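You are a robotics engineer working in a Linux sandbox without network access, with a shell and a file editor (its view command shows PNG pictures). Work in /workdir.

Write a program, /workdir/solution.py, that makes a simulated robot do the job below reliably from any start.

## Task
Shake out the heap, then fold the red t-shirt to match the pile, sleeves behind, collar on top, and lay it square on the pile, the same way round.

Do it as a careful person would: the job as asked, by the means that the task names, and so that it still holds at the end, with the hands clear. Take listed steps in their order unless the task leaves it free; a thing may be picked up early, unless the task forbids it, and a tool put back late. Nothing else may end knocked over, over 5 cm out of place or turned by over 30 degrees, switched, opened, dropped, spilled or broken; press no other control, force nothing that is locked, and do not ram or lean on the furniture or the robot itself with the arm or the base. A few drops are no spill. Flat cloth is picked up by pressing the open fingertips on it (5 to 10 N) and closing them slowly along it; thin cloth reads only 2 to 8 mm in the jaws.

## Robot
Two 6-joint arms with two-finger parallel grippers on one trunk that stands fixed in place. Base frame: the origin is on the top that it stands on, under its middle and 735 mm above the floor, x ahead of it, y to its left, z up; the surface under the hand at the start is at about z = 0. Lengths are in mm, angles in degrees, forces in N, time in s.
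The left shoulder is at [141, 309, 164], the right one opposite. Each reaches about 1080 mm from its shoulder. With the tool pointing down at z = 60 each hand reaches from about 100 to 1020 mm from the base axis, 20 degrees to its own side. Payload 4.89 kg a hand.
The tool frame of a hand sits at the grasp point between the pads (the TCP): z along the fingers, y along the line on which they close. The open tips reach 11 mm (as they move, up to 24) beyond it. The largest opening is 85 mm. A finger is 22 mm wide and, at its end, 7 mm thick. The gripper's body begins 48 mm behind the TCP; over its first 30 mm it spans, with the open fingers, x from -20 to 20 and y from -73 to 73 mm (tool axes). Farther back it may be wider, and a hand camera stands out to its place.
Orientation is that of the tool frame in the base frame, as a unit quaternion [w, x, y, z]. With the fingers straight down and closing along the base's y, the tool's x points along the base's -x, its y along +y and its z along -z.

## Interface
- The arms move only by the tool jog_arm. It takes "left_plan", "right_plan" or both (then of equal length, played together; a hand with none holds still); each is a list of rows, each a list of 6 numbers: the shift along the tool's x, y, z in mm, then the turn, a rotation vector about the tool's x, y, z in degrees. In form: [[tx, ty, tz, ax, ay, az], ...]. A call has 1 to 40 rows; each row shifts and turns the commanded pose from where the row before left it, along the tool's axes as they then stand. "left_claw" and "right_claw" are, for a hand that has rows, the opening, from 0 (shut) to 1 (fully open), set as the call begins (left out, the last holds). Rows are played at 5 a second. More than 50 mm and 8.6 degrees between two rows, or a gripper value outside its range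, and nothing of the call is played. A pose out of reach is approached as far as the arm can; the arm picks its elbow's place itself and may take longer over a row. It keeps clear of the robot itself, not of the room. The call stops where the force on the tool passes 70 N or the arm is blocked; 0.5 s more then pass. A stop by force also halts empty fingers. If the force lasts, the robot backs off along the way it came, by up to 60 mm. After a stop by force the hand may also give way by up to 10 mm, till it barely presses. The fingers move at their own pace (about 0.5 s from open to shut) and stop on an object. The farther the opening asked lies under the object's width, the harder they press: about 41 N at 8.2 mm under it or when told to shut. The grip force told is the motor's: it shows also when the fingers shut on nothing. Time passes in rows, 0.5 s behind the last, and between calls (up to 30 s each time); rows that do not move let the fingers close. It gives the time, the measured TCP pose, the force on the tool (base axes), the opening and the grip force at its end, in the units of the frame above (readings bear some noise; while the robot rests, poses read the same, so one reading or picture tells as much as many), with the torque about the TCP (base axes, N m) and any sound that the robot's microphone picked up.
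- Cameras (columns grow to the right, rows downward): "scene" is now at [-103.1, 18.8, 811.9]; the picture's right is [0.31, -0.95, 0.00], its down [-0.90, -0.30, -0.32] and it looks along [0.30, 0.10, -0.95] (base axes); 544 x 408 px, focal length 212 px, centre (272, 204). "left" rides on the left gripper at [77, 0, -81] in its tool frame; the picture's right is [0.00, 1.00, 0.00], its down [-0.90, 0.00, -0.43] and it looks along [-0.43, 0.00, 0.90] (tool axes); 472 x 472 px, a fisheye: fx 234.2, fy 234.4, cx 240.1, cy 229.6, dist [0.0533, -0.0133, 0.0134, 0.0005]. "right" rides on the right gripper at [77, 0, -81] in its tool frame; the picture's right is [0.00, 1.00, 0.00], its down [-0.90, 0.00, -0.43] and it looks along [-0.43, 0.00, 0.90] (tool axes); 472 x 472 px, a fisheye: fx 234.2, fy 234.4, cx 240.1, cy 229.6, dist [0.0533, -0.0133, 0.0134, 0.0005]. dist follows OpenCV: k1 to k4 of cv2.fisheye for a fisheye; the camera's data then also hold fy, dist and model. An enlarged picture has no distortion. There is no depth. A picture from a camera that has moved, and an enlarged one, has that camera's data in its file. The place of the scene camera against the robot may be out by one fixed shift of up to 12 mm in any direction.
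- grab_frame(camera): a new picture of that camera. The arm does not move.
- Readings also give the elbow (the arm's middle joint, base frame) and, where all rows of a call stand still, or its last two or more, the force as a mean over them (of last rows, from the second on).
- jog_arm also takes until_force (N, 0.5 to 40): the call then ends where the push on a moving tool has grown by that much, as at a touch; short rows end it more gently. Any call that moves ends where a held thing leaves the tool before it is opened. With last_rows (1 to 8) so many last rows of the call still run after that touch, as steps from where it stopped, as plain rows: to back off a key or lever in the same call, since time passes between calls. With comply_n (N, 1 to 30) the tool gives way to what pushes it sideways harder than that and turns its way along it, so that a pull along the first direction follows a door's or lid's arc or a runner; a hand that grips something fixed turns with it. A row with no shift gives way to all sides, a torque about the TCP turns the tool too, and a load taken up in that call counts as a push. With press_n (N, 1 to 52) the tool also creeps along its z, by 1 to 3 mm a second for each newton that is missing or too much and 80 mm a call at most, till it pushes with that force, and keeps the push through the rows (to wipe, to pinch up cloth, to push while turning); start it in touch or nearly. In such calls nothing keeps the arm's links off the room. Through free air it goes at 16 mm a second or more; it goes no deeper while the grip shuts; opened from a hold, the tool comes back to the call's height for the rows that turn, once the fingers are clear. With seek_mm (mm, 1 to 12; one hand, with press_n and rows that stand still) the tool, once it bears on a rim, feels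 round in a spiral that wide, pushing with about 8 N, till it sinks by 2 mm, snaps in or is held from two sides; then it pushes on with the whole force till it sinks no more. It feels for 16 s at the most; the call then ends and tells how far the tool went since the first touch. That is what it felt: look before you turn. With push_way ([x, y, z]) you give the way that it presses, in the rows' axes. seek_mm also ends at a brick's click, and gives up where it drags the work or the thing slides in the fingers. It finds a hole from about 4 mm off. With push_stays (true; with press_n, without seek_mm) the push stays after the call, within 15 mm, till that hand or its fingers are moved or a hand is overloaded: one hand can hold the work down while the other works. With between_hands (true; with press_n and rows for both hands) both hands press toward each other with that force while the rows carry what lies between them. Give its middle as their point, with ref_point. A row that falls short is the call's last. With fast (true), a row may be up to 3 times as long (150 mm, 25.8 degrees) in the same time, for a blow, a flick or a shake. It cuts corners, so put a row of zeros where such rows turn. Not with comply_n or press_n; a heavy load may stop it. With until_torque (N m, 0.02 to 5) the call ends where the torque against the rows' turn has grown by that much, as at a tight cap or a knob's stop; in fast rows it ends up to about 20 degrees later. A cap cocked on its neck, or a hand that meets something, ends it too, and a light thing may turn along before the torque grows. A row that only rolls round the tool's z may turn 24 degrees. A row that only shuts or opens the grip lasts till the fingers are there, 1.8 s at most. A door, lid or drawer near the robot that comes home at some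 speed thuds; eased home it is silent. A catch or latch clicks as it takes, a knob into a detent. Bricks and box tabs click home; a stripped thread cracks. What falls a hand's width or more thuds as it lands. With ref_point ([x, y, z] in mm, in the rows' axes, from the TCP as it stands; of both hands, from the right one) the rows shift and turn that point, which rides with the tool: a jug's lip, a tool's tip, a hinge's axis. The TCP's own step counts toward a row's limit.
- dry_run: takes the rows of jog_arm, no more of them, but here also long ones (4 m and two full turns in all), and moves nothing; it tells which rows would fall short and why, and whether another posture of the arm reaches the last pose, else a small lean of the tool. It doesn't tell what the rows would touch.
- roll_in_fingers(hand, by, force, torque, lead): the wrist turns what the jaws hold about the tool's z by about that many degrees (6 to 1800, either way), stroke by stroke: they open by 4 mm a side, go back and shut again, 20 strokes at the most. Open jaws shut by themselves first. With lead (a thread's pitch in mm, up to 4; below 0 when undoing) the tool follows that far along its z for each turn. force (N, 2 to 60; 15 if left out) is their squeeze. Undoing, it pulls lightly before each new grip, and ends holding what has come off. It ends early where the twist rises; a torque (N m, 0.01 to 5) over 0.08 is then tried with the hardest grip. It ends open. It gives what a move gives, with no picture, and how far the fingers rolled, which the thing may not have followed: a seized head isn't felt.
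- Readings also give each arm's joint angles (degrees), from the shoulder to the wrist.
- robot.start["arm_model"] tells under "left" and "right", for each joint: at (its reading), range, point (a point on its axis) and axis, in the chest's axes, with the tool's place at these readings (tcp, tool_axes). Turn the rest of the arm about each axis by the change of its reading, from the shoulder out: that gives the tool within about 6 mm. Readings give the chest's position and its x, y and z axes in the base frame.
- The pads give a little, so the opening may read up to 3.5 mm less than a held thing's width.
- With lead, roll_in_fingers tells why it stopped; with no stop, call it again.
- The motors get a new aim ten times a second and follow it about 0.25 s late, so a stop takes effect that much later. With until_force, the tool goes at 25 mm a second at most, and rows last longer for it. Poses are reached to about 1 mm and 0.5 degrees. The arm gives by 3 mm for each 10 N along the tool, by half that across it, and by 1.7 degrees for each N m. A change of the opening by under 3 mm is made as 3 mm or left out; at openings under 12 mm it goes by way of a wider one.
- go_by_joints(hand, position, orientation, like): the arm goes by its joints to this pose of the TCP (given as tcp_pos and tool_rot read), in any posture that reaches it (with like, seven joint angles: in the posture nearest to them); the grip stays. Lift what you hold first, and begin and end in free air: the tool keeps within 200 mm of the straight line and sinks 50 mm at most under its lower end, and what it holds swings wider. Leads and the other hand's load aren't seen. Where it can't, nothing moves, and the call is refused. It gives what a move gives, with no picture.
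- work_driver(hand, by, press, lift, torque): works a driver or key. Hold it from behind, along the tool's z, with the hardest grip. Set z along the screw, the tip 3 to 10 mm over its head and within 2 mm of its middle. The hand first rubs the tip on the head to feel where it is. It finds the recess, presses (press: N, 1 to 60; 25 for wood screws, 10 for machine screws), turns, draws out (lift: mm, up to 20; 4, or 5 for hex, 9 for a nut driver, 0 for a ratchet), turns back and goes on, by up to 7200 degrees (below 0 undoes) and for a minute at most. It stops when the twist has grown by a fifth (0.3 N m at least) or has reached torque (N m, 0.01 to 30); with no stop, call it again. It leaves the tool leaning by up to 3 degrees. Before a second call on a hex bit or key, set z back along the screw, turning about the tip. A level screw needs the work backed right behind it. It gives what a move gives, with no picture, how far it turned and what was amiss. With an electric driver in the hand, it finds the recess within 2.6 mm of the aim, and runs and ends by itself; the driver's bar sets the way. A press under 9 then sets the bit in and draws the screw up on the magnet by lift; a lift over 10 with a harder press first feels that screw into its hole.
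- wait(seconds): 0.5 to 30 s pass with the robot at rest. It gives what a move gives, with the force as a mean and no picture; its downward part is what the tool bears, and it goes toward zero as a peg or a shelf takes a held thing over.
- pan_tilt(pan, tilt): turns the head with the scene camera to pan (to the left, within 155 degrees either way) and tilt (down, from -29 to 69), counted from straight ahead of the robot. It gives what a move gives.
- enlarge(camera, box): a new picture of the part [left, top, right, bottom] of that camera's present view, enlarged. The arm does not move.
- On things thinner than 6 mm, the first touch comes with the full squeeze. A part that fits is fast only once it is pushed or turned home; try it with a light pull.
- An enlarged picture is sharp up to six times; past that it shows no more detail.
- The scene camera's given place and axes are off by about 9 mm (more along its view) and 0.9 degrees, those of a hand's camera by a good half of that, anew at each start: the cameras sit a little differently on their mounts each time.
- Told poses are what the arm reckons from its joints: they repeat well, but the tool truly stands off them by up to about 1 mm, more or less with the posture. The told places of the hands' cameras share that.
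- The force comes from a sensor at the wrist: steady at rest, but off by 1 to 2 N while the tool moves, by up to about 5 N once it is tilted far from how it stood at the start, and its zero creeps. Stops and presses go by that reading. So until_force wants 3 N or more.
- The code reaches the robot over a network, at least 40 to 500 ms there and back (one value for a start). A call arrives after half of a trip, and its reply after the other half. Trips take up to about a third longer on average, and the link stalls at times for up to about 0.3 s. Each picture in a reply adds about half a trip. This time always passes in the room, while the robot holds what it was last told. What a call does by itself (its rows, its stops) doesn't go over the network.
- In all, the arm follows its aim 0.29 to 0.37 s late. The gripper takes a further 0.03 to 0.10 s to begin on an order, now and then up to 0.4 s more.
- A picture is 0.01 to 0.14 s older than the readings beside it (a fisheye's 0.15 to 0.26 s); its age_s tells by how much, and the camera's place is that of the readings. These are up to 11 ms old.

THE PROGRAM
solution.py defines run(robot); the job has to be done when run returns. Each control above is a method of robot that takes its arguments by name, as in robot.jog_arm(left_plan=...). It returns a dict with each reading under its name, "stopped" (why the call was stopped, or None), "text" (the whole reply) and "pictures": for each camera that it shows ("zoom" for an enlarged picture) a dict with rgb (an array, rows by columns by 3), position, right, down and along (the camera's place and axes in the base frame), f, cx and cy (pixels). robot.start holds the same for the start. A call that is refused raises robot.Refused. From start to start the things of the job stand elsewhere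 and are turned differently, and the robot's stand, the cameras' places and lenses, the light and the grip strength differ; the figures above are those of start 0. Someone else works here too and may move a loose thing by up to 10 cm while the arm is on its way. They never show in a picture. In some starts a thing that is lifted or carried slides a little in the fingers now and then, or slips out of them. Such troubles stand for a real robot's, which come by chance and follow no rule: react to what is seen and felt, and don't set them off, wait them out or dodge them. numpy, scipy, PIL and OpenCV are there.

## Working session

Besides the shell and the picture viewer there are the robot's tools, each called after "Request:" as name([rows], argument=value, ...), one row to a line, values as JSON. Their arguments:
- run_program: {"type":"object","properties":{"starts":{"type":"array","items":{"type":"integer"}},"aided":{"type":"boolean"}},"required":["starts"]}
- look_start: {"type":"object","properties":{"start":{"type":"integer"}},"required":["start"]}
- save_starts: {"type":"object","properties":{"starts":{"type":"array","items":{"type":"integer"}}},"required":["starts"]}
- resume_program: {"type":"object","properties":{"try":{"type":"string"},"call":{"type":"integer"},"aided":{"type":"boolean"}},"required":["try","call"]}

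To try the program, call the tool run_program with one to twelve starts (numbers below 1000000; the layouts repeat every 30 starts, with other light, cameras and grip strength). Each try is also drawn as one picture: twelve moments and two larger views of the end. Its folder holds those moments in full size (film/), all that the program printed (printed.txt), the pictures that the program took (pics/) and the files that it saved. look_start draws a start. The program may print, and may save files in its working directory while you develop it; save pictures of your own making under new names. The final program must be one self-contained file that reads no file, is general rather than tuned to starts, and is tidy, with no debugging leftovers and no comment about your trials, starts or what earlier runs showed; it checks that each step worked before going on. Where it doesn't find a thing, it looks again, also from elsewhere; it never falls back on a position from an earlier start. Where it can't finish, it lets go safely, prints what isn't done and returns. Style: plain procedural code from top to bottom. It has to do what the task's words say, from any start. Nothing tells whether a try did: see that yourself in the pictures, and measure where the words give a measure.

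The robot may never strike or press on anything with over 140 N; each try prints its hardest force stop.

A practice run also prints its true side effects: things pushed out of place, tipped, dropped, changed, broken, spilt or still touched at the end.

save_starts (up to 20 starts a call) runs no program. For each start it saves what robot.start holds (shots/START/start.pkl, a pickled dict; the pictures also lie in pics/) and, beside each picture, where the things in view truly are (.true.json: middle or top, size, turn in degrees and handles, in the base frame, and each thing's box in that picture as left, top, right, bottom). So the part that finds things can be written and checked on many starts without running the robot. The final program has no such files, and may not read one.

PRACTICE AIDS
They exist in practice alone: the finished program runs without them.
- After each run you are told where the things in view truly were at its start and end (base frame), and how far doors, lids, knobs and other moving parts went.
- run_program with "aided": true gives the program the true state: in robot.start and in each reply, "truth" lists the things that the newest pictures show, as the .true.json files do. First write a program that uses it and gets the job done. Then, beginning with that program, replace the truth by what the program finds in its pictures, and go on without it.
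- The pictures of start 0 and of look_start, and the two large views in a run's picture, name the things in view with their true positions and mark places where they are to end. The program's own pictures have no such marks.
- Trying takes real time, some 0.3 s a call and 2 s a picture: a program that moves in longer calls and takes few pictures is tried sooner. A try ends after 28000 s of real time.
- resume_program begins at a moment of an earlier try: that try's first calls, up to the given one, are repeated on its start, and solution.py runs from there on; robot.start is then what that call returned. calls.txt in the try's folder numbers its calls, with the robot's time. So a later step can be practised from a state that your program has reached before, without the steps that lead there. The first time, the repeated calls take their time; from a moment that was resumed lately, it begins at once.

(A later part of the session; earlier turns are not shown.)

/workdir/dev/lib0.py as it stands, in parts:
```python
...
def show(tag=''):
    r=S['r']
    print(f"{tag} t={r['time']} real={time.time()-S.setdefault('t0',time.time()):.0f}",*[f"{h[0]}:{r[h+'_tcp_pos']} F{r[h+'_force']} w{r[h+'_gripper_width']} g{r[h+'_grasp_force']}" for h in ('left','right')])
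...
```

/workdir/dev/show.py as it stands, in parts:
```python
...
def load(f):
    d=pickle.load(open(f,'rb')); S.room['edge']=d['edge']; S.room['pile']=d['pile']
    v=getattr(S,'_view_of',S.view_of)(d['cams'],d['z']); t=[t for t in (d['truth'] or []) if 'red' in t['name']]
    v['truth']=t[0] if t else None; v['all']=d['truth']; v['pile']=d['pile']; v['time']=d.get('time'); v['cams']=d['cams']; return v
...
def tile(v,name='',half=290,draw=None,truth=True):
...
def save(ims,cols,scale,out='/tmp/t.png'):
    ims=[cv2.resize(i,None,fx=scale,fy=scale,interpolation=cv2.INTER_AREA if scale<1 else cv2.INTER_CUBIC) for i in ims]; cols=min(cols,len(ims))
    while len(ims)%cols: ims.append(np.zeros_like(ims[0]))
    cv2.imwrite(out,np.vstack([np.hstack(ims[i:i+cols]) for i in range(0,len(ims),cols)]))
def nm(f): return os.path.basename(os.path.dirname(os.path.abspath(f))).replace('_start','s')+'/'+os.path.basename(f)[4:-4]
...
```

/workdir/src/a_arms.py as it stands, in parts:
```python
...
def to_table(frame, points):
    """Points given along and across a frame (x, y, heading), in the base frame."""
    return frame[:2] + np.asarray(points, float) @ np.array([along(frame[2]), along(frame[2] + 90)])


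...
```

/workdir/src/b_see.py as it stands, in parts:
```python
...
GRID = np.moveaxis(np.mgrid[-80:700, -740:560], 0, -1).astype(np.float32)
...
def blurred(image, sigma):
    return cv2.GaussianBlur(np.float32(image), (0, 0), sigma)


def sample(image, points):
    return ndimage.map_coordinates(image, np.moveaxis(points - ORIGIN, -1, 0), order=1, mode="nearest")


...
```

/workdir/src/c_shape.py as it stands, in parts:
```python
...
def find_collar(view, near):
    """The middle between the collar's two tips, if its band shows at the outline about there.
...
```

View /tmp/t.png

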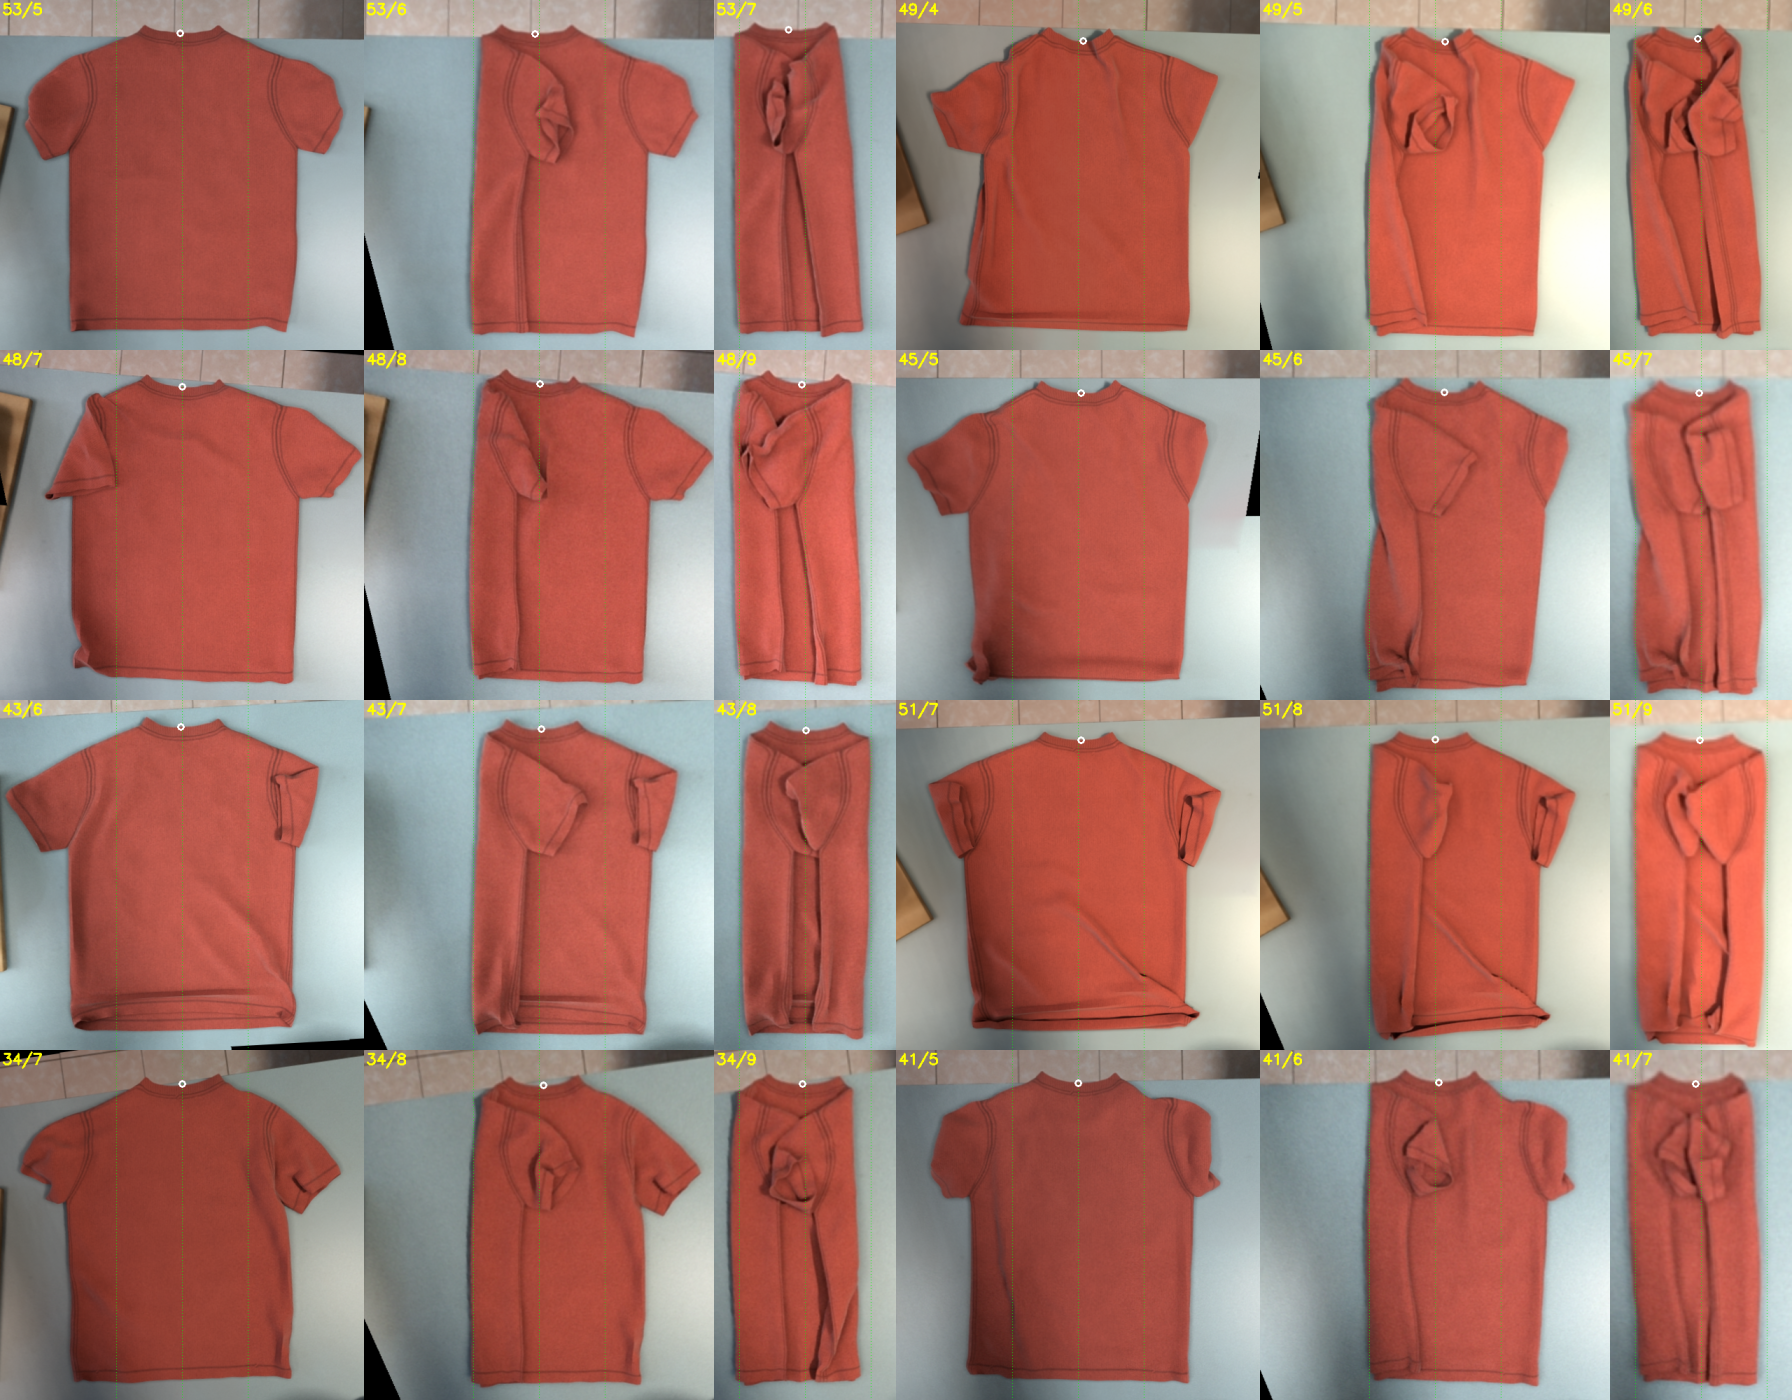

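```bash
cd /workdir; cat > dev/why.py <<'E'
import sys,glob,re,os; sys.path.insert(0,'/workdir/dev')
import show,numpy as np,cv2
from scipy import ndimage
from scipy.optimize import least_squares
S=show.S
def stats(view):
    gap = ndimage.distance_transform_edt(view["mask"]) - ndimage.distance_transform_edt(~view["mask"])
    misses=lambda fit: np.r_[S.sample(gap, S.to_table(fit, S.BODY * fit[3:])), 400 * (fit[3:] - 1)]
    guess = np.r_[S.GRID[view["mask"]].mean(0) - (215, 0), 0, 1, 1]
    fit = least_squares(misses, guess, loss="soft_l1", f_scale=3, x_scale=[1, 1, 0.3, 0.005, 0.005]).x
    miss = np.abs(misses(fit)[:-2]); shade = np.log(view["plan"][..., 0] + 5)
    chest = S.to_table(fit, np.moveaxis(np.mgrid[200:380:2, -90:90:2], 0, -1))
    crease = np.percentile(np.abs(S.sample(S.blurred(shade, 6) - S.blurred(shade, 2), chest)), 98)
    return fit,np.mean(miss<10),miss.max(),crease,S.find_collar(view, S.to_table(fit, (428 * fit[3], 0))) is not None
if __name__=='__main__':
  ims=[]
  for d in sys.argv[1:]:
    L=open(d+'/log.txt').read().splitlines(); act=''
    for i,l in enumerate(L):
        if 'hang_by' in l and 'shoulders' not in L[i-1]: act=l.split('hang_by_')[1]
        m=re.search(r'view (\d+)',l)
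        if m and act in('hem','shoulders'):
            f=f'{d}/view{int(m.group(1)):02d}.pkl'; v=show.load(f); fit,sh,mx,cr,col=stats(v); ok='flat' in L[min(i+1,len(L)-1)]
            im=show.tile(v,f"{show.nm(f)[3:]} {act[:2]} {'OK' if ok else ''}",270,truth=False)
            cv2.putText(im,f"{sh:.2f} {mx:.0f} {fit[3]:.2f} {fit[4]:.2f} c{cr*1000:.0f} {int(col)} o{v['truth']['lies_open'] if v['truth'] else 0}",(3,530),0,0.85,(0,0,0),3); ims.append(im); act=''
  show.save(ims,7,0.5)
E
python3 dev/why.py runs/023_start*
```

```text
(no output)
```

View /tmp/t.png

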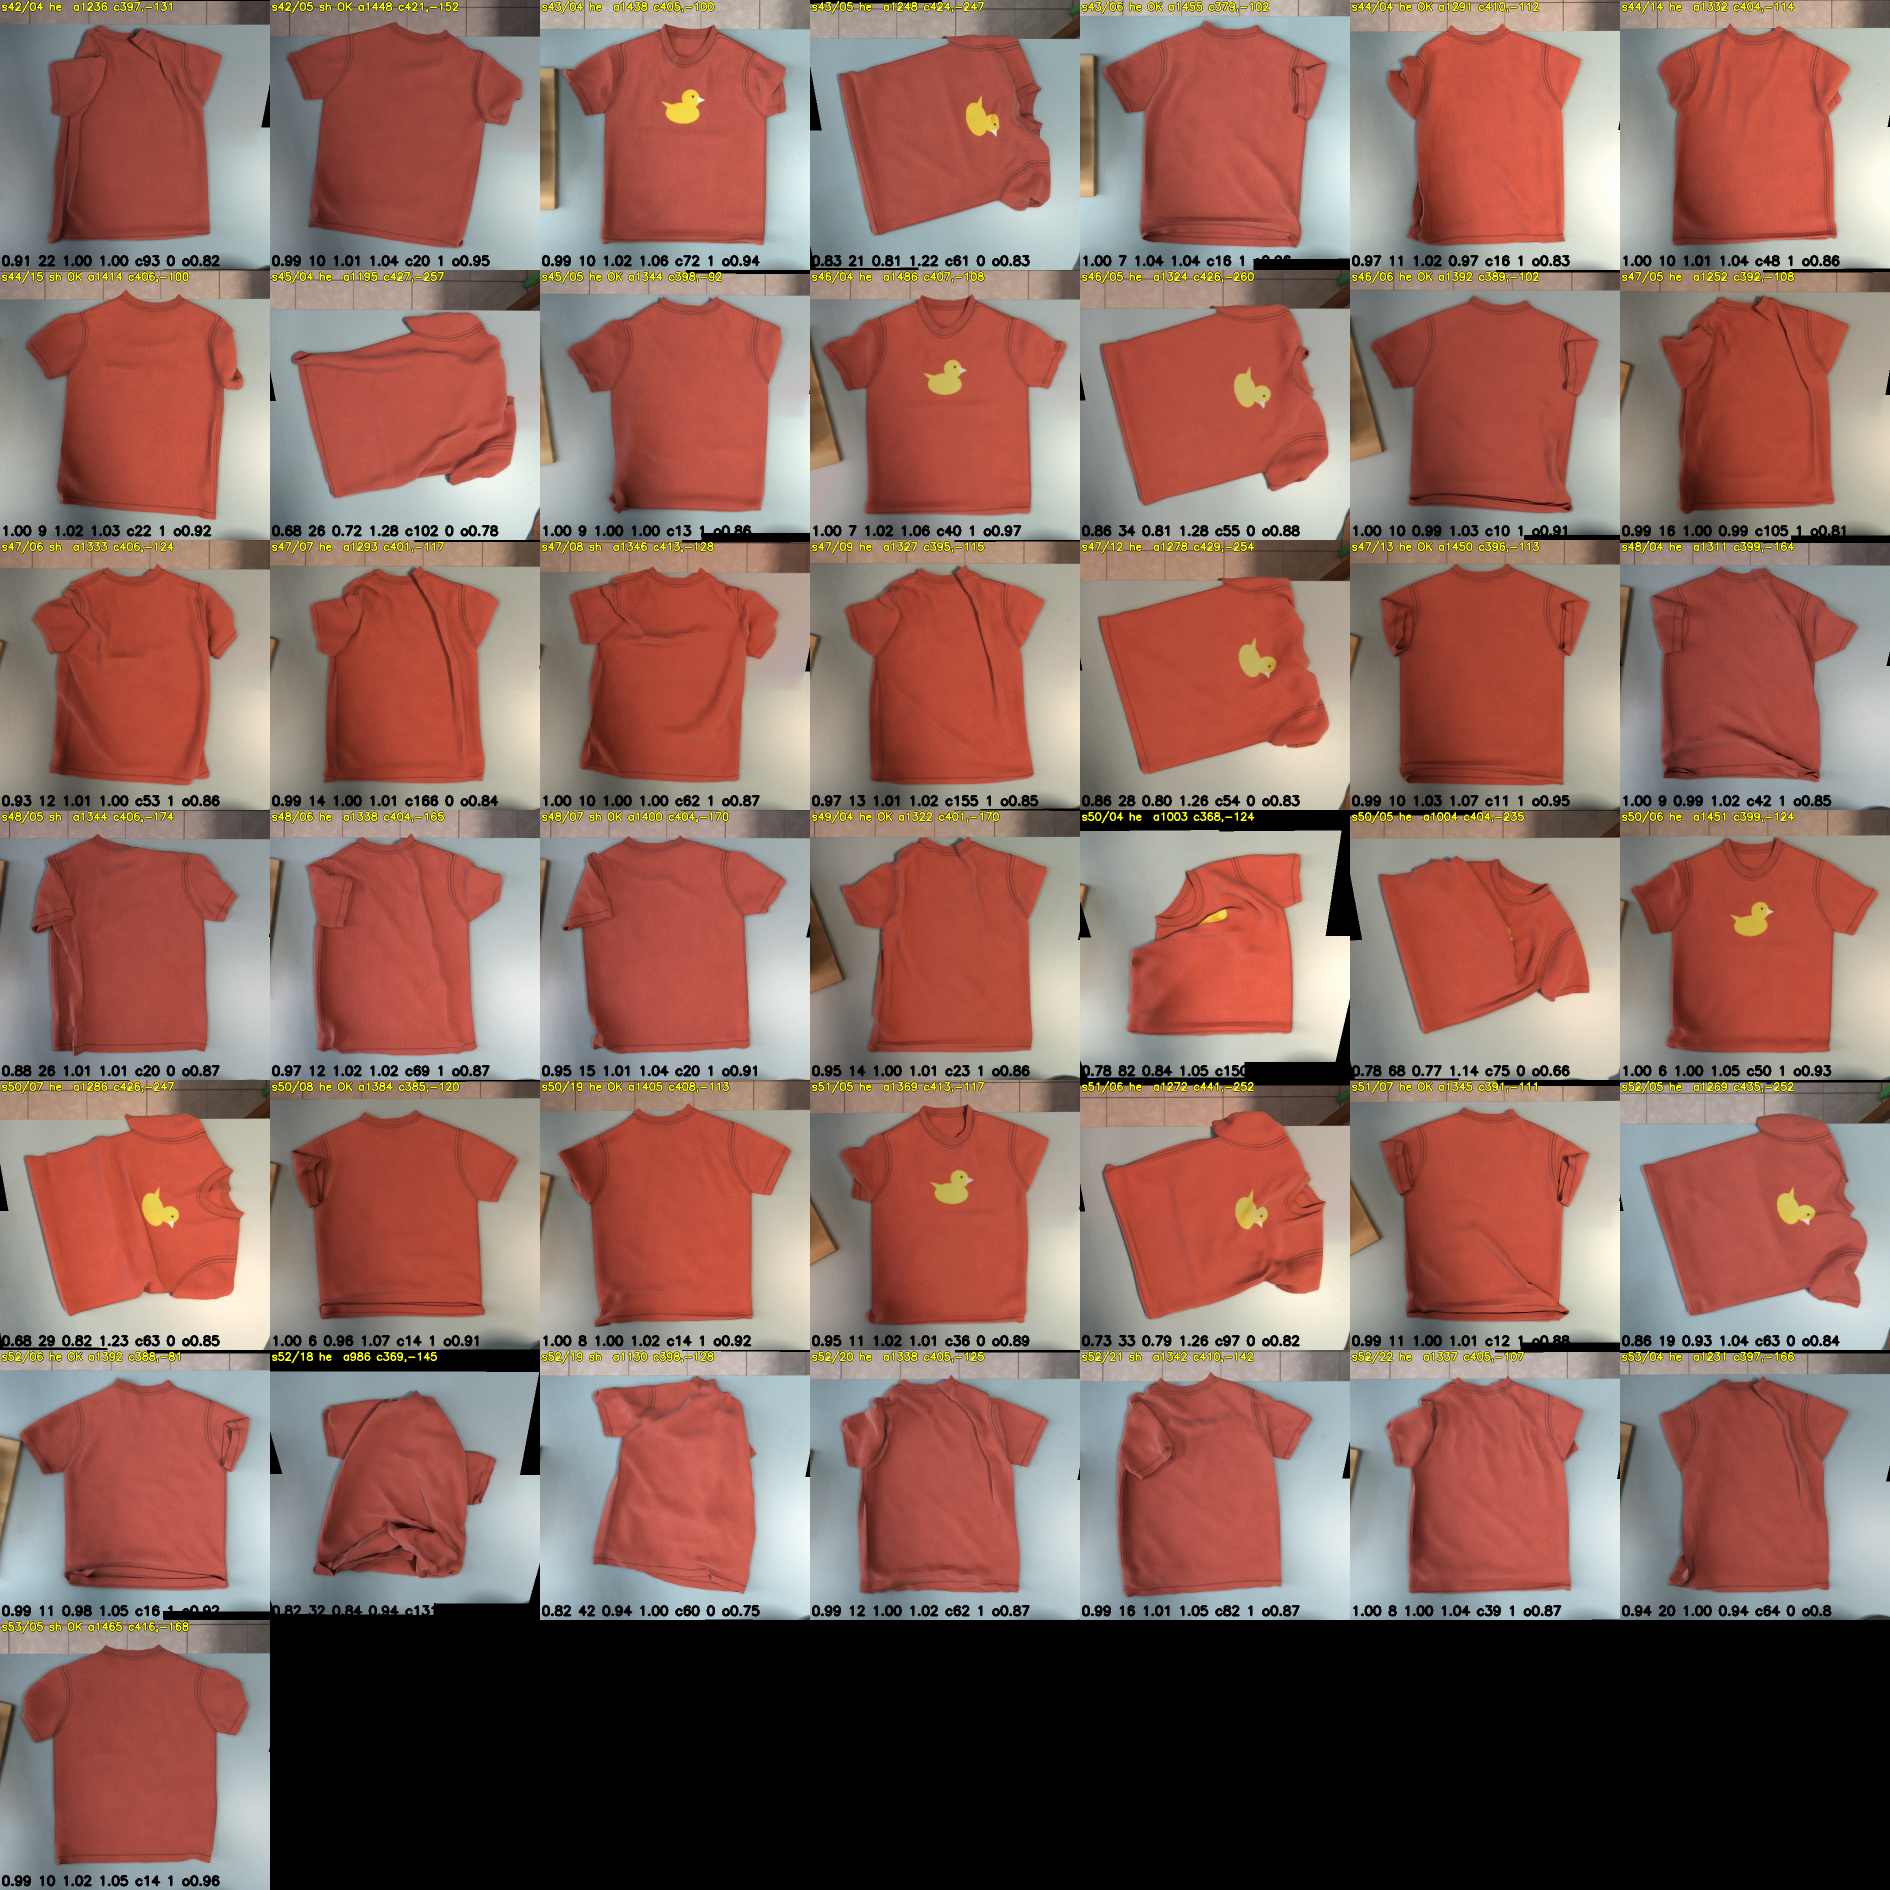

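```bash
cd /workdir; ls; ls src dev runs; cat build.sh; wc -l src/*.py
```

```text
build.sh
dev
log.txt
pics
runs
shots
solution.py
src
start0
dev:
cache.py
dbg.py
e1.py
e10.py
e2.py
e3.py
e4.py
e5.py
e6.py
e7.py
e8.py
e9.py
ev.py
ex.py
fake.py
folds.py
geo.py
kin.py
lib0.py
lib1.py
lib2.py
mont.py
motion.py
show.py
strip.py
sub.py
thflat.py
thhem.py
tmpvis.py
tmpvis2.py
why.py

runs:
002_start1
004_start0
005_start0
006_start0
007_start0
007_start1
007_start2
007_start3
008_start3
009_start3
010_start3
011_start0
012_start3
013_start3
014_start3
015_start3
016_start3
017_start10
017_start11
017_start12
017_start13
017_start14
017_start15
017_start4
017_start5
017_start6
017_start7
017_start8
017_start9
018_start8
019_start16
019_start17
019_start18
019_start19
019_start20
019_start21
019_start22
019_start23
019_start24
019_start25
019_start26
019_start27
020_start28
021_start30
021_start31
021_start32
021_start33
021_start34
021_start35
021_start36
021_start37
021_start38
021_start39
021_start40
021_start41
022_start35
022_start38
023_start42
023_start43
023_start44
023_start45
023_start46
023_start47
023_start48
023_start49
023_start50
023_start51
023_start52
023_start53
024_start53
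025_start53

src:
a_arms.py
b_see.py
c_shape.py
d_open.py
e_fold.py
z_53.py
z_dbg.py
z_exp.py
z_probe.py
z_truthhem.py
#!/bin/bash
cd /workdir; cat src/a_arms.py src/b_see.py src/c_shape.py src/d_open.py src/e_fold.py "$@" > solution.py; python3 -c "import solution" && wc -l solution.py
  331 src/a_arms.py
  238 src/b_see.py
  117 src/c_shape.py
  210 src/d_open.py
  151 src/e_fold.py
    1 src/z_53.py
   62 src/z_dbg.py
   66 src/z_exp.py
   29 src/z_probe.py
    8 src/z_truthhem.py
 1213 total
```

```bash
cd /workdir; cat src/a_arms.py src/b_see.py
```

```text
"""Shakes out the red t-shirt, folds it like the shirts on the pile and lays it on top of them."""
from contextlib import suppress
from itertools import combinations, islice, permutations, product

import cv2
import numpy as np
from scipy import ndimage
from scipy.optimize import least_squares
from scipy.spatial.distance import cdist
from scipy.spatial.transform import Rotation

HANDS = ("left", "right")
SIDE = {"left": 1, "right": -1}
ARM_BASE = {"left": np.array([60.0, 420.0]), "right": np.array([60.0, -420.0])}
TIP = 23.0                      # from the TCP to the ends of the nearly shut fingers
WRIST = 242.0                   # from the TCP back to the wrist
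PRESS = 8.0                     # N, of the fingertips on the cloth
UP = np.array([0.0, 0.0, 1.0])

BOARD_TOP, PILE_TOP = 10.0, 52.0
BOARD_SIZE = (280.0, 250.0)
PILE_LENGTH, PILE_WIDTH = 229.0, 189.0
SHIRT_LENGTH = 428.0
GAIN_IN_TURNING = 18.0          # the folded shirt grows this much longer as it is turned over by its fold
DRIFT_IN_LAYING = (7.0, 3.0)    # and settles this far beyond and to the left of where it is set down
ROUNDS, ATTEMPTS = 18, 3

now = {}                        # the robot's latest readings
room = {}                       # what has been seen of the table, the pile and the camera's own error


class Trouble(Exception):
    """A step did not work out."""


# ---------------------------------------------------------------- small geometry

def unit(v):
    return np.asarray(v, float) / (np.linalg.norm(v) + 1e-9)


def distance(a, b):
    return np.linalg.norm(np.subtract(a, b))


def heading(v):
    return np.degrees(np.arctan2(v[1], v[0]))


def along(angle):
    return np.array([np.cos(np.radians(angle)), np.sin(np.radians(angle))])


def wrap(angle):
    return (angle + 180) % 360 - 180


def at(xy, z):
    return np.array([xy[0], xy[1], z], float)


def to_table(frame, points):
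    """Points given along and across a frame (x, y, heading), in the base frame."""
    return frame[:2] + np.asarray(points, float) @ np.array([along(frame[2]), along(frame[2] + 90)])


def to_frame(frame, points):
    return (np.asarray(points, float) - frame[:2]) @ np.array([along(frame[2]), along(frame[2] + 90)]).T


# ---------------------------------------------------------------- arms
# A pose is the place of a hand's fingertips and the rotation of its tool.

def note(reply):
    now.update(reply)
    return reply


def pose(hand):
    w, x, y, z = now[hand + "_tool_rot"]
    rot = Rotation.from_quat([x, y, z, w])
    return now[hand + "_tcp_pos"] + TIP * rot.apply(UP), rot


def shifted(hand_pose, by):
    return hand_pose[0] + by, hand_pose[1]


def down(yaw, pitch=0.0):
    """Fingers down, closing across `yaw`, their tips swung toward `yaw` by `pitch`."""
    return Rotation.from_euler("ZY", [yaw, 180 - pitch], degrees=True)


def yaw_of(rot):
    return heading(rot.apply([0, 1, 0])) - 90


def leaning(rot, toward, angle):
    """The rotation with the wrist leant over the fingertips toward a level direction."""
    return Rotation.from_rotvec(np.cross(UP, at(unit(toward), 0)) * np.radians(angle)) * rot


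def bearing(hand, p):
    """The heading of the arm whose wrist is over p."""
    reach = p[:2] - ARM_BASE[hand]
    return heading(reach) + SIDE[hand] * np.degrees(np.arcsin(134 / max(np.linalg.norm(reach), 134)))


def joints(hand, p, rot):
    """Where the shoulder, the elbow and the three wrist joints stand in a pose."""
    shoulder, fingers = at(ARM_BASE[hand], 164), rot.apply(UP)
    third = p - (WRIST + TIP) * fingers
    ahead = at(along(bearing(hand, third)), 0)
    second = third - 100 * unit(np.cross(fingers, np.cross(UP, ahead)))
    first = second + SIDE[hand] * 134 * np.cross(UP, ahead)
    span = distance(first, shoulder)
    rise = np.arctan2((first - shoulder)[2], (first - shoulder) @ ahead)
    rise += np.arccos(np.clip((425 ** 2 + span ** 2 - 392 ** 2) / (850 * span), -1, 1))
    return shoulder, shoulder + 425 * (np.cos(rise) * ahead + np.sin(rise) * UP), first, second, third


def roll_of(hand, p, rot):
    """The last joint's angle."""
    *_, second, third = joints(hand, p, rot)
    return heading(rot.inv().apply(second - third))


def gap_to_pile(points):
    """How far the points are from the pile, if that has been found."""
    if "pile" not in room:
        return np.full(len(points), np.inf)
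    places = np.c_[np.abs(to_frame(room["pile"], points[:, :2])), points[:, 2]]
    return np.linalg.norm(np.maximum(places - (PILE_LENGTH / 2, PILE_WIDTH / 2, PILE_TOP), 0), axis=1)


def comfortable(hand, p, rot):
    """Whether the arm takes this pose well within its limits, with its elbow over the table and clear of the pile."""
    shoulder, elbow, first, _, third = joints(hand, p, rot)
    knuckles_and_camera = p + rot.apply([(0, 30, -58), (0, -30, -58), (77, 0, -104)])
    return (distance(third[:2], shoulder[:2]) > 175 and 170 < distance(first, shoulder) < 785 and first[2] > 100
            and elbow[0] > (-70 if hand == "left" else -220) and abs(roll_of(hand, p, rot)) < 162
            and np.all(gap_to_pile(np.vstack([knuckles_and_camera, first])) > (30, 30, 45, 105)))


def balls(hand, p, rot):
    """The arm as balls (x, y, z, radius): upper arm, forearm, wrist, gripper and camera."""
    shoulder, elbow, first, second, third = joints(hand, p, rot)
    chain = [elbow, first, second, third, p - 100 * rot.apply(UP)]
    upper = np.linspace(shoulder, elbow, 8) + second - first
    lower = np.vstack([np.linspace(a, b, 7) for a, b in zip(chain, chain[1:])])
    return np.vstack([np.insert(upper, 3, 75, 1), np.insert(lower, 3, 50, 1), [*(p + rot.apply([77, 0, -104])), 20]])


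def clearance(poses):
    """The gap between the two arms; a hand without a pose stands where it is."""
    left, right = (balls(h, *poses.get(h, pose(h))) for h in HANDS)
    return (cdist(left[:, :3], right[:, :3]) - left[:, 3:] - right[:, 3]).min()


def within_reach(hand, p, rot):
    """The pose, leant to or from the arm's base as little as reach allows."""
    for lean in sorted(range(-70, 71, 5), key=abs):
        leant = leaning(rot, p[:2] - ARM_BASE[hand], lean)
        if comfortable(hand, p, leant):
            return p, leant
    raise Trouble(f"the {hand} hand cannot reach {np.round(p)}")


def apart(poses):
    """The poses within reach, the wrists leant away from each other as little as keeps the arms clear."""
    middle = np.mean([p for p, _ in poses.values()], 0)
    for leans in sorted(product(range(0, 41, 10), repeat=len(poses)), key=np.linalg.norm):
        leant = {h: within_reach(h, p, leaning(rot, (p - middle)[:2], lean)) for (h, (p, rot)), lean in zip(poses.items(), leans)}
        if clearance(leant) > 30:
            return leant
    raise Trouble("the arms would be in each other's way")


def hover(hand, p, yaw):
    return within_reach(hand, np.asarray(p, float), down(yaw))


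def leg(hand, a, b):
    """The way from pose a to pose b as a function of 0..1, and its turn in degrees; the wrist avoids its stop."""
    first, last = a[1].apply(UP), b[1].apply(UP)
    swing = unit(np.cross(first, last)) * np.arccos(np.clip(first @ last, -1, 1))
    short = ((Rotation.from_rotvec(swing) * a[1]).inv() * b[1]).as_rotvec()[2]

    def way(spin, t):
        return a[0] + (b[0] - a[0]) * t, Rotation.from_rotvec(swing * t) * a[1] * Rotation.from_rotvec(UP * spin * t)

    middle = (roll_of(hand, *a) + roll_of(hand, *b)) / 2
    spin = min(short, short - np.copysign(2 * np.pi, short), key=lambda s: abs(roll_of(hand, *way(s, 0.5)) - middle))
    return lambda t: way(spin, t), np.degrees(np.hypot(np.linalg.norm(swing), spin))


def route(stations, step=45, turn=8.2, ease=1):
    """Row-sized poses through the stations (each a pose by hand), the hands in step with each other.

    A running mean over `ease` rows rounds the path; over one swing of the hanging shirt (5 rows) it keeps it still.
    """
    paths = {h: [pose(h)] for h in stations[0]}
    for station in stations:
        legs = {h: leg(h, paths[h][-1], station[h]) for h in paths}
        count = max(max(distance(station[h][0], paths[h][-1][0]) / step, legs[h][1] / turn) for h in paths)
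        count = max(1, int(np.ceil(count)))
        for h in paths:
            paths[h] += [legs[h][0](k / count) for k in range(1, count + 1)]
    for h, path in paths.items():
        path = path[:1] * (ease - 1) + path[1:] + path[-1:] * (ease - 1)
        windows = [path[i:i + ease] for i in range(len(path) - ease + 1)]
        paths[h] = [(np.mean([p for p, _ in w], 0), Rotation.concatenate([r for _, r in w]).mean()) for w in windows]
    return paths


def as_rows(hand, path):
    tools = [(p - TIP * rot.apply(UP), rot) for p, rot in [pose(hand)] + path]
    return [np.r_[r0.inv().apply(p1 - p0), (r0.inv() * r1).as_rotvec(degrees=True)].tolist()
            for (p0, r0), (p1, r1) in zip(tools, tools[1:])]


def play(robot, paths, opening=None, fast=False):
    """Plays the poses row by row; `opening` (mm) is set as they begin."""
    rows = {h: as_rows(h, path) for h, path in paths.items()}
    for first in range(0, max(map(len, rows.values())), 40):
        call = {h + "_plan": r[first:first + 40] for h, r in rows.items()}
        if opening is not None:
            call.update({h + "_claw": opening / 85 for h in rows})
        reply = note(robot.jog_arm(fast=fast, **call))
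        if reply["stopped"]:
            raise Trouble(reply["stopped"])
    if not fast and any(distance(pose(h)[0], path[-1][0]) > 20 for h, path in paths.items()):
        raise Trouble("a hand fell short of its aim")


def move(robot, stations, opening=None, step=45, ease=1):
    play(robot, route(stations, step, ease=ease), opening)


def in_reach(robot, stations):
    """Whether the arms can pass through these stations without meeting each other or the trunk."""
    paths = route(stations, step=70, turn=20)
    if min(clearance(dict(zip(paths, poses))) for poses in zip(*paths.values())) < 10:
        return False
    paths = route(stations, step=200, turn=45)
    try:
        return "fall short" not in robot.dry_run(**{h + "_plan": as_rows(h, p) for h, p in paths.items()})["text"]
    except robot.Refused:
        return False


def holds(hand):
    return 1.2 < now[hand + "_gripper_width"] < 22


def check_hold(hands):
    if not all(map(holds, hands)):
        raise Trouble("the cloth is not in the fingers")


def pinch_poses(hand, p, inward, other):
    """The poses that set both fingertips down round p, each with a cost, the best first.

    The best close along `inward`, stand upright and keep the camera away from `other`, where the other hand works.
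    """
    options = []
    for turn in range(0, 360, 15):
        yaw = heading(inward) + turn
        cost = 0.8 * abs(turn % 180 - 90) + 0.02 * abs(wrap(yaw - heading(p[:2] - ARM_BASE[hand])))
        cost += 60 * max(0, -along(yaw) @ unit((other - p)[:2])) * (distance(other, p) < 250)
        options += [(cost + abs(pitch), yaw, pitch) for pitch in range(-40, 41, 5)]
    for cost, yaw, pitch in sorted(options):
        grip = p + UP * 11 * abs(np.sin(np.radians(pitch))), down(yaw, pitch)
        if comfortable(hand, *grip) and comfortable(hand, *shifted(grip, 90 * UP)):
            yield cost, grip


def approach(grips):
    return [apart({h: (p + 190 * UP, down(yaw_of(rot))) for h, (p, rot) in grips.items()}),
            {h: shifted(grip, 90 * UP) for h, grip in grips.items()},
            {h: (p - 14 * rot.apply(UP), rot) for h, (p, rot) in grips.items()}]


def plan_grips(robot, choices):
    """Pinch poses for the first choice that the arms can take; it gives each hand a point and the way into the cloth."""
    for choice in choices:
        others = [p for p, _ in reversed(choice.values())]
        poses = [islice(pinch_poses(h, *spot, other), 60) for (h, spot), other in zip(choice.items(), others)]
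        options = sorted(product(*poses), key=lambda option: sum(cost for cost, _ in option))
        options = ({h: grip for h, (_, grip) in zip(choice, option)} for option in options[:1500])
        for grips in islice((grips for grips in options if clearance(grips) > 25), 0, 60, 4):
            with suppress(Trouble):
                if in_reach(robot, approach(grips) + [grips]):
                    return grips
    raise Trouble("the cloth is out of reach there")


def press(robot, hands, rows, opening):
    call = {h + "_plan": [[0] * 6] * rows for h in hands} | {h + "_claw": opening / 85 for h in hands}
    if note(robot.jog_arm(press_n=PRESS, **call))["stopped"]:
        raise Trouble(now["stopped"])


def pinch(robot, choices, opening):
    """Presses the open fingertips on the cloth and shuts them along it; further in if they come up empty."""
    for further in (0, 9):
        grips = plan_grips(robot, [{h: (p + at(further * way, 0), way) for h, (p, way) in c.items()} for c in choices])
        move(robot, approach(grips), opening)
        for rows in (7, 5, 5, 5):
            press(robot, grips, rows, opening)
            if all(now[h + "_force"][2] > 3 for h in grips):
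                break
        press(robot, grips, 3, 0)
        if all(map(holds, grips)):
            return grips
        let_go(robot, grips, opening=opening)
    raise Trouble("the fingers get no hold on the cloth")


def let_go(robot, hands, onward=(0, 0), opening=34):
    """Opens the fingers and draws them up, and a little onward so that the cloth falls that way."""
    steps = ((0, 0), (8, 5), (20, 17), (28, 50), (28, 90))
    stations = [{h: shifted(pose(h), at(on * unit(onward), up)) for h in hands} for on, up in steps]
    with suppress(Trouble):
        stations[-2:] = [apart(station) for station in stations[-2:]]
    move(robot, stations, opening)


def shake(robot, hands, stroke, times):
    play(robot, {h: [shifted(pose(h), k * np.array(stroke)) for k in [1, 0] * times + [0]] for h in hands}, fast=True)
    check_hold(hands)


# ---------------------------------------------------------------- seeing
# A plan is a picture of the table from straight above, one pixel a millimetre.

ORIGIN = np.array([-80, -740])
GRID = np.moveaxis(np.mgrid[-80:700, -740:560], 0, -1).astype(np.float32)
WORK = np.array([400.0, -190.0])        # the middle of the free part of the table
LOOKOUTS = (WORK, np.array([150.0, 100.0]), np.array([400.0, 240.0]), np.array([400.0, -480.0]))


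def project(camera, points):
    axes = np.array([camera["right"], camera["down"], camera["along"]], np.float32)
    seen = (points - np.float32(camera["position"])) @ axes.T
    flat = seen[..., :2] / np.maximum(seen[..., 2:], 1e-3)
    if camera.get("model") == "fisheye":
        radius = np.linalg.norm(flat, axis=-1, keepdims=True) + 1e-9
        angle = np.arctan(radius)
        flat *= angle * np.polyval([*camera["dist"][::-1], 1], angle ** 2) / radius
    return np.float32(flat * [camera["f"], camera.get("fy", camera["f"])] + [camera["cx"], camera["cy"]])


def plan_of(pictures, z):
    """Blends the pictures, their exposures matched, into a plan of the level z."""
    points = np.dstack([GRID, np.full(GRID.shape[:2], z, np.float32)])
    total, weights = np.zeros(points.shape, np.float32), np.full((*points.shape[:2], 1), 1e-6, np.float32)
    for camera in pictures:
        pixels = project(camera, points) - 0.5
        margin = np.minimum(pixels, np.float32(camera["rgb"].shape[1::-1]) - 1 - pixels)
        weight = np.clip(np.minimum(margin[..., :1], margin[..., 1:]), 0, 30)
        colours = np.float32(cv2.remap(np.ascontiguousarray(camera["rgb"]), pixels, None, cv2.INTER_LINEAR))
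        shared = (np.minimum(weight, weights) > 3)[..., 0]
        if shared.any():
            colours *= np.median((total[shared] / weights[shared] + 1) / (colours[shared] + 1), axis=0)
        total += weight * colours
        weights += weight
    return total / weights


def blurred(image, sigma):
    return cv2.GaussianBlur(np.float32(image), (0, 0), sigma)


def sample(image, points):
    return ndimage.map_coordinates(image, np.moveaxis(points - ORIGIN, -1, 0), order=1, mode="nearest")


def region(x_from, x_to, y_from, y_to):
    return (GRID[..., 0] > x_from) & (GRID[..., 0] < x_to) & (GRID[..., 1] > y_from) & (GRID[..., 1] < y_to)


def largest(mask, clean=3):
    """The largest patch of the mask, with specks dropped and holes filled."""
    kernel = cv2.getStructuringElement(cv2.MORPH_ELLIPSE, (clean, clean))
    mask = cv2.morphologyEx(cv2.morphologyEx(np.uint8(mask), cv2.MORPH_OPEN, kernel), cv2.MORPH_CLOSE, kernel)
    patch = np.zeros_like(mask)
    contours = cv2.findContours(mask, cv2.RETR_EXTERNAL, cv2.CHAIN_APPROX_NONE)[0]
    if contours:
        cv2.fillPoly(patch, [max(contours, key=cv2.contourArea)], 1)
    return patch > 0


def shirt_masks(plan):
    """The shirt, and the yellow print on its front."""
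    r, g, b = cv2.split(blurred(plan, 1.0))
    red = (r > 1.4 * g + 3) & (np.abs(g - b) < 0.3 * (r - b))
    yellow = (g - b > 0.66 * (r - b)) & (r - b > 0.42 * r + 10)
    both = cv2.morphologyEx(np.uint8(red | yellow), cv2.MORPH_CLOSE, np.ones((5, 5), np.uint8)) > 0
    shirt = largest(both & region(-80, room["edge"] + 60, -725, 480))
    return shirt, yellow & shirt


def warmth(plan):
    """How much warmer each colour is than that of the table."""
    r, _, b = cv2.split(blurred(plan, 1.5))
    value = np.log((r + 2) / (b + 2))
    return value - np.median(value[region(60, 580, -500, 440) & (b > 20) & (value < 0.3)])


def rectangle(points, near):
    """The frame (x, y, heading) and size of the tightest rectangle, its heading within 45 degrees of `near`."""
    middle, _, angle = cv2.minAreaRect(np.float32(points))
    frame = np.array([*middle, near + (angle - near + 45) % 90 - 45])
    return frame, np.ptp(to_frame(frame, points), axis=0)


def picture_of(reply):
    """The right hand's picture in a reply, its place corrected by what is known of the camera's error."""
    picture, = note(reply)["pictures"].values()
    return dict(picture, position=picture["position"] - pose("right")[1].apply(room.get("camera error", np.zeros(3))))


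def picture_from_above(robot, xy, yaw=0):
    """Brings the right hand's camera over a point, with the left hand out of its way."""
    aside = (540, 260, 350) if xy[1] < -60 else (500, 580, 330)
    move(robot, [{"left": hover("left", aside, -10), "right": hover("right", at(xy + 77 * along(yaw), 375), yaw)}], 40)
    return picture_of(robot.grab_frame(camera="right"))


def close_ups(robot, camera, points, tiles):
    """Enlarged pictures, tiles by tiles of them, that together show the points."""
    pixels = project(camera, points)
    size = min(np.ptp(pixels, axis=0).max() + 24, 440)
    corner, half = (pixels.min(0) + pixels.max(0) - size) / 2, size / tiles / 2 + 8
    middles = [np.clip(corner + np.add(tile, 0.5) * size / tiles, half, 471 - half) for tile in np.ndindex(tiles, tiles)]
    return [picture_of(robot.enlarge(camera="right", box=[int(v) for v in (*(m - half), *(m + half))])) for m in middles]


def find_table_edge(robot):
    """The x at which the table's colour ends."""
    warm = warmth(plan_of([picture_from_above(robot, WORK)], 0))[:, 240:740]
    beyond = (((np.abs(warm) < 0.15) | (warm > 0.9)).mean(1) < 0.3) & (GRID[:, 0, 0] > 500)
    if not beyond.any():
        raise Trouble("the table's far edge is not in sight")
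    room["edge"] = float(GRID[beyond.argmax(), 0, 0])


def woodiness(picture):
    """The warmth of what is brown on the pile's side of the table."""
    plan = plan_of([picture], BOARD_TOP)
    r, g, b = cv2.split(blurred(plan, 1.5))
    return warmth(plan) * (np.abs(g - b - 0.52 * (r - b)) < 0.17 * (r - b)) * region(100, room["edge"] + 15, -150, 500)


def board_in(picture):
    """The wooden board under the pile, as a mask with its middle filled; None unless all of it is seen."""
    warm = woodiness(picture)
    for limit in (0.44, 0.52, 0.36, 0.6):
        wood = largest(warm > limit, 5)
        if wood.any():
            board = cv2.fillConvexPoly(np.zeros(wood.shape, np.uint8), cv2.convexHull(cv2.findNonZero(np.uint8(wood))), 1) > 0
            size = rectangle(GRID[board], 0)[1]
            if np.all(np.abs(size - BOARD_SIZE) < 22) and board.sum() > 0.93 * size.prod():
                return board
    return None


def find_board(robot, first):
    for over in (first, LOOKOUTS[2], LOOKOUTS[2] - (50, 130), LOOKOUTS[2] + (20, 40)):
        picture = picture_from_above(robot, over)
        board = board_in(picture)
        if board is not None:
            return picture, board
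    raise Trouble("the pile is not to be found")


def board_edges(picture, board):
    """The board's middle and length, from where its colour falls off most steeply."""
    r, _, b = cv2.split(blurred(plan_of([picture], BOARD_TOP), 1.0))
    frame, size = rectangle(GRID[board], 0)
    ends = []
    for k in range(4):
        out = size[k % 2] / 2 + np.arange(-9, 9, 0.25)
        band = np.stack(np.meshgrid(out, np.arange(-105, 105, 3), indexing="ij"), -1)
        fall = -np.gradient(sample((r - b) / (r + b + 1), to_table(frame + (0, 0, 90 * k), band)).mean(1))
        ends.append(np.average(out, weights=np.clip(fall - fall.max() / 2, 1e-9, None)))
    return to_table(frame, np.subtract(ends[:2], ends[2:]) / 2), ends[0] + ends[2]


def find_camera_error(robot):
    """Looks at the board twice from one place, the hand turned half round in between.

    The camera's error to the side turns with the hand; its error in height shows in the board's length.
    """
    middle = GRID[find_board(robot, LOOKOUTS[2] - (0, 150))[1]].mean(0)
    room["pile"] = at(middle, 0)
    for aside in (150, 100, 60):
        sights = []
        for yaw in (0, 180):
            picture = picture_from_above(robot, middle - (0, aside), yaw)
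            board = board_in(picture)
            if board is not None:
                sights.append((*board_edges(picture, board), pose("right")[1].as_matrix()))
        if len(sights) == 2:
            middles, lengths, turns = map(np.array, zip(*sights))
            too_high = (lengths.mean() / BOARD_SIZE[0] - 1) * (picture["position"][2] - BOARD_TOP)
            error = np.linalg.solve([*(turns[0] - turns[1])[:2], turns.mean(0)[2]], at(middles[0] - middles[1], too_high))
            if np.linalg.norm(error) < 30:
                room["camera error"] = error
                return


def pile_in(picture, board):
    """The frame and size of the pile's top shirt, which is paler than the wood round it."""
    warm = warmth(plan_of([picture], PILE_TOP - 8))
    levels = np.uint8(np.clip(warm[board], 0, 1) * 255)
    limit = cv2.threshold(levels[levels > 20], 0, 255, cv2.THRESH_OTSU)[0] / 255
    top = largest((warm < limit) & (warm > limit - 0.5) & ndimage.binary_erosion(board, iterations=14), 9)
    return rectangle(GRID[top], 0) if top.any() else (np.zeros(3), np.zeros(2))


def find_pile(robot):
    """Measures where the pile stands, from straight above it."""
    over = room["pile"][:2]
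    for other in ((0, 0), (20, -20), (-20, 20), (0, -30)):
        picture, board = find_board(robot, over)
        frame, size = pile_in(picture, board)
        over = GRID[board].mean(0) + other
        if distance(over, picture["position"][:2]) < 90 and np.all(np.abs(size - (PILE_LENGTH, PILE_WIDTH)) < 18):
            room.update(pile=frame, board=board)
            return
    raise Trouble("the pile's top shirt is not to be made out")


def pile_has_moved(robot):
    """Whether wood shows on the table well outside of where the board was."""
    wood = woodiness(picture_from_above(robot, room["pile"][:2])) > 0.5
    wood = ndimage.binary_opening(wood & region(100, room["edge"] - 5, -150, 460), iterations=3)
    return np.sum(wood & ~ndimage.binary_dilation(room["board"], iterations=11)) > 900


def support(xy):
    """The height of what the cloth lies on at a point, taken generously."""
    if np.all(np.abs(to_frame(room["pile"], xy)) < (PILE_LENGTH / 2 + 25, PILE_WIDTH / 2 + 25)):
        return PILE_TOP + 3
    return BOARD_TOP if np.linalg.norm(GRID[room["board"]] - xy, axis=1).min() < 28 else 0.0


def view_of(pictures, z):
    plan = plan_of(pictures, z)
    mask, emblem = shirt_masks(plan)
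    if not mask.any():
        raise Trouble("the shirt has gone from the picture")
    contour = cv2.findContours(np.uint8(mask), cv2.RETR_EXTERNAL, cv2.CHAIN_APPROX_NONE)[0][0]
    return {"plan": plan, "mask": mask, "outline": contour[:, 0, ::-1] + np.float32(ORIGIN), "front": emblem.sum() > 500}


def look(robot, first=WORK, z=4, tiles=2):
    """A sharp plan of the shirt, wherever it lies, with its mask and outline."""
    for over in (first, *LOOKOUTS):
        picture = picture_from_above(robot, over)
        points = GRID[shirt_masks(plan_of([picture], z))[0]]
        if len(points) > 18000 and distance(points.mean(0), over) > 190:
            picture = picture_from_above(robot, np.clip(points.mean(0), (120, -480), (450, 300)))
            points = GRID[shirt_masks(plan_of([picture], z))[0]]
        if len(points) > 18000:
            return view_of(close_ups(robot, picture, np.insert(points[::20], 2, z, axis=1), tiles), z)
    raise Trouble("the shirt is not to be found")
```

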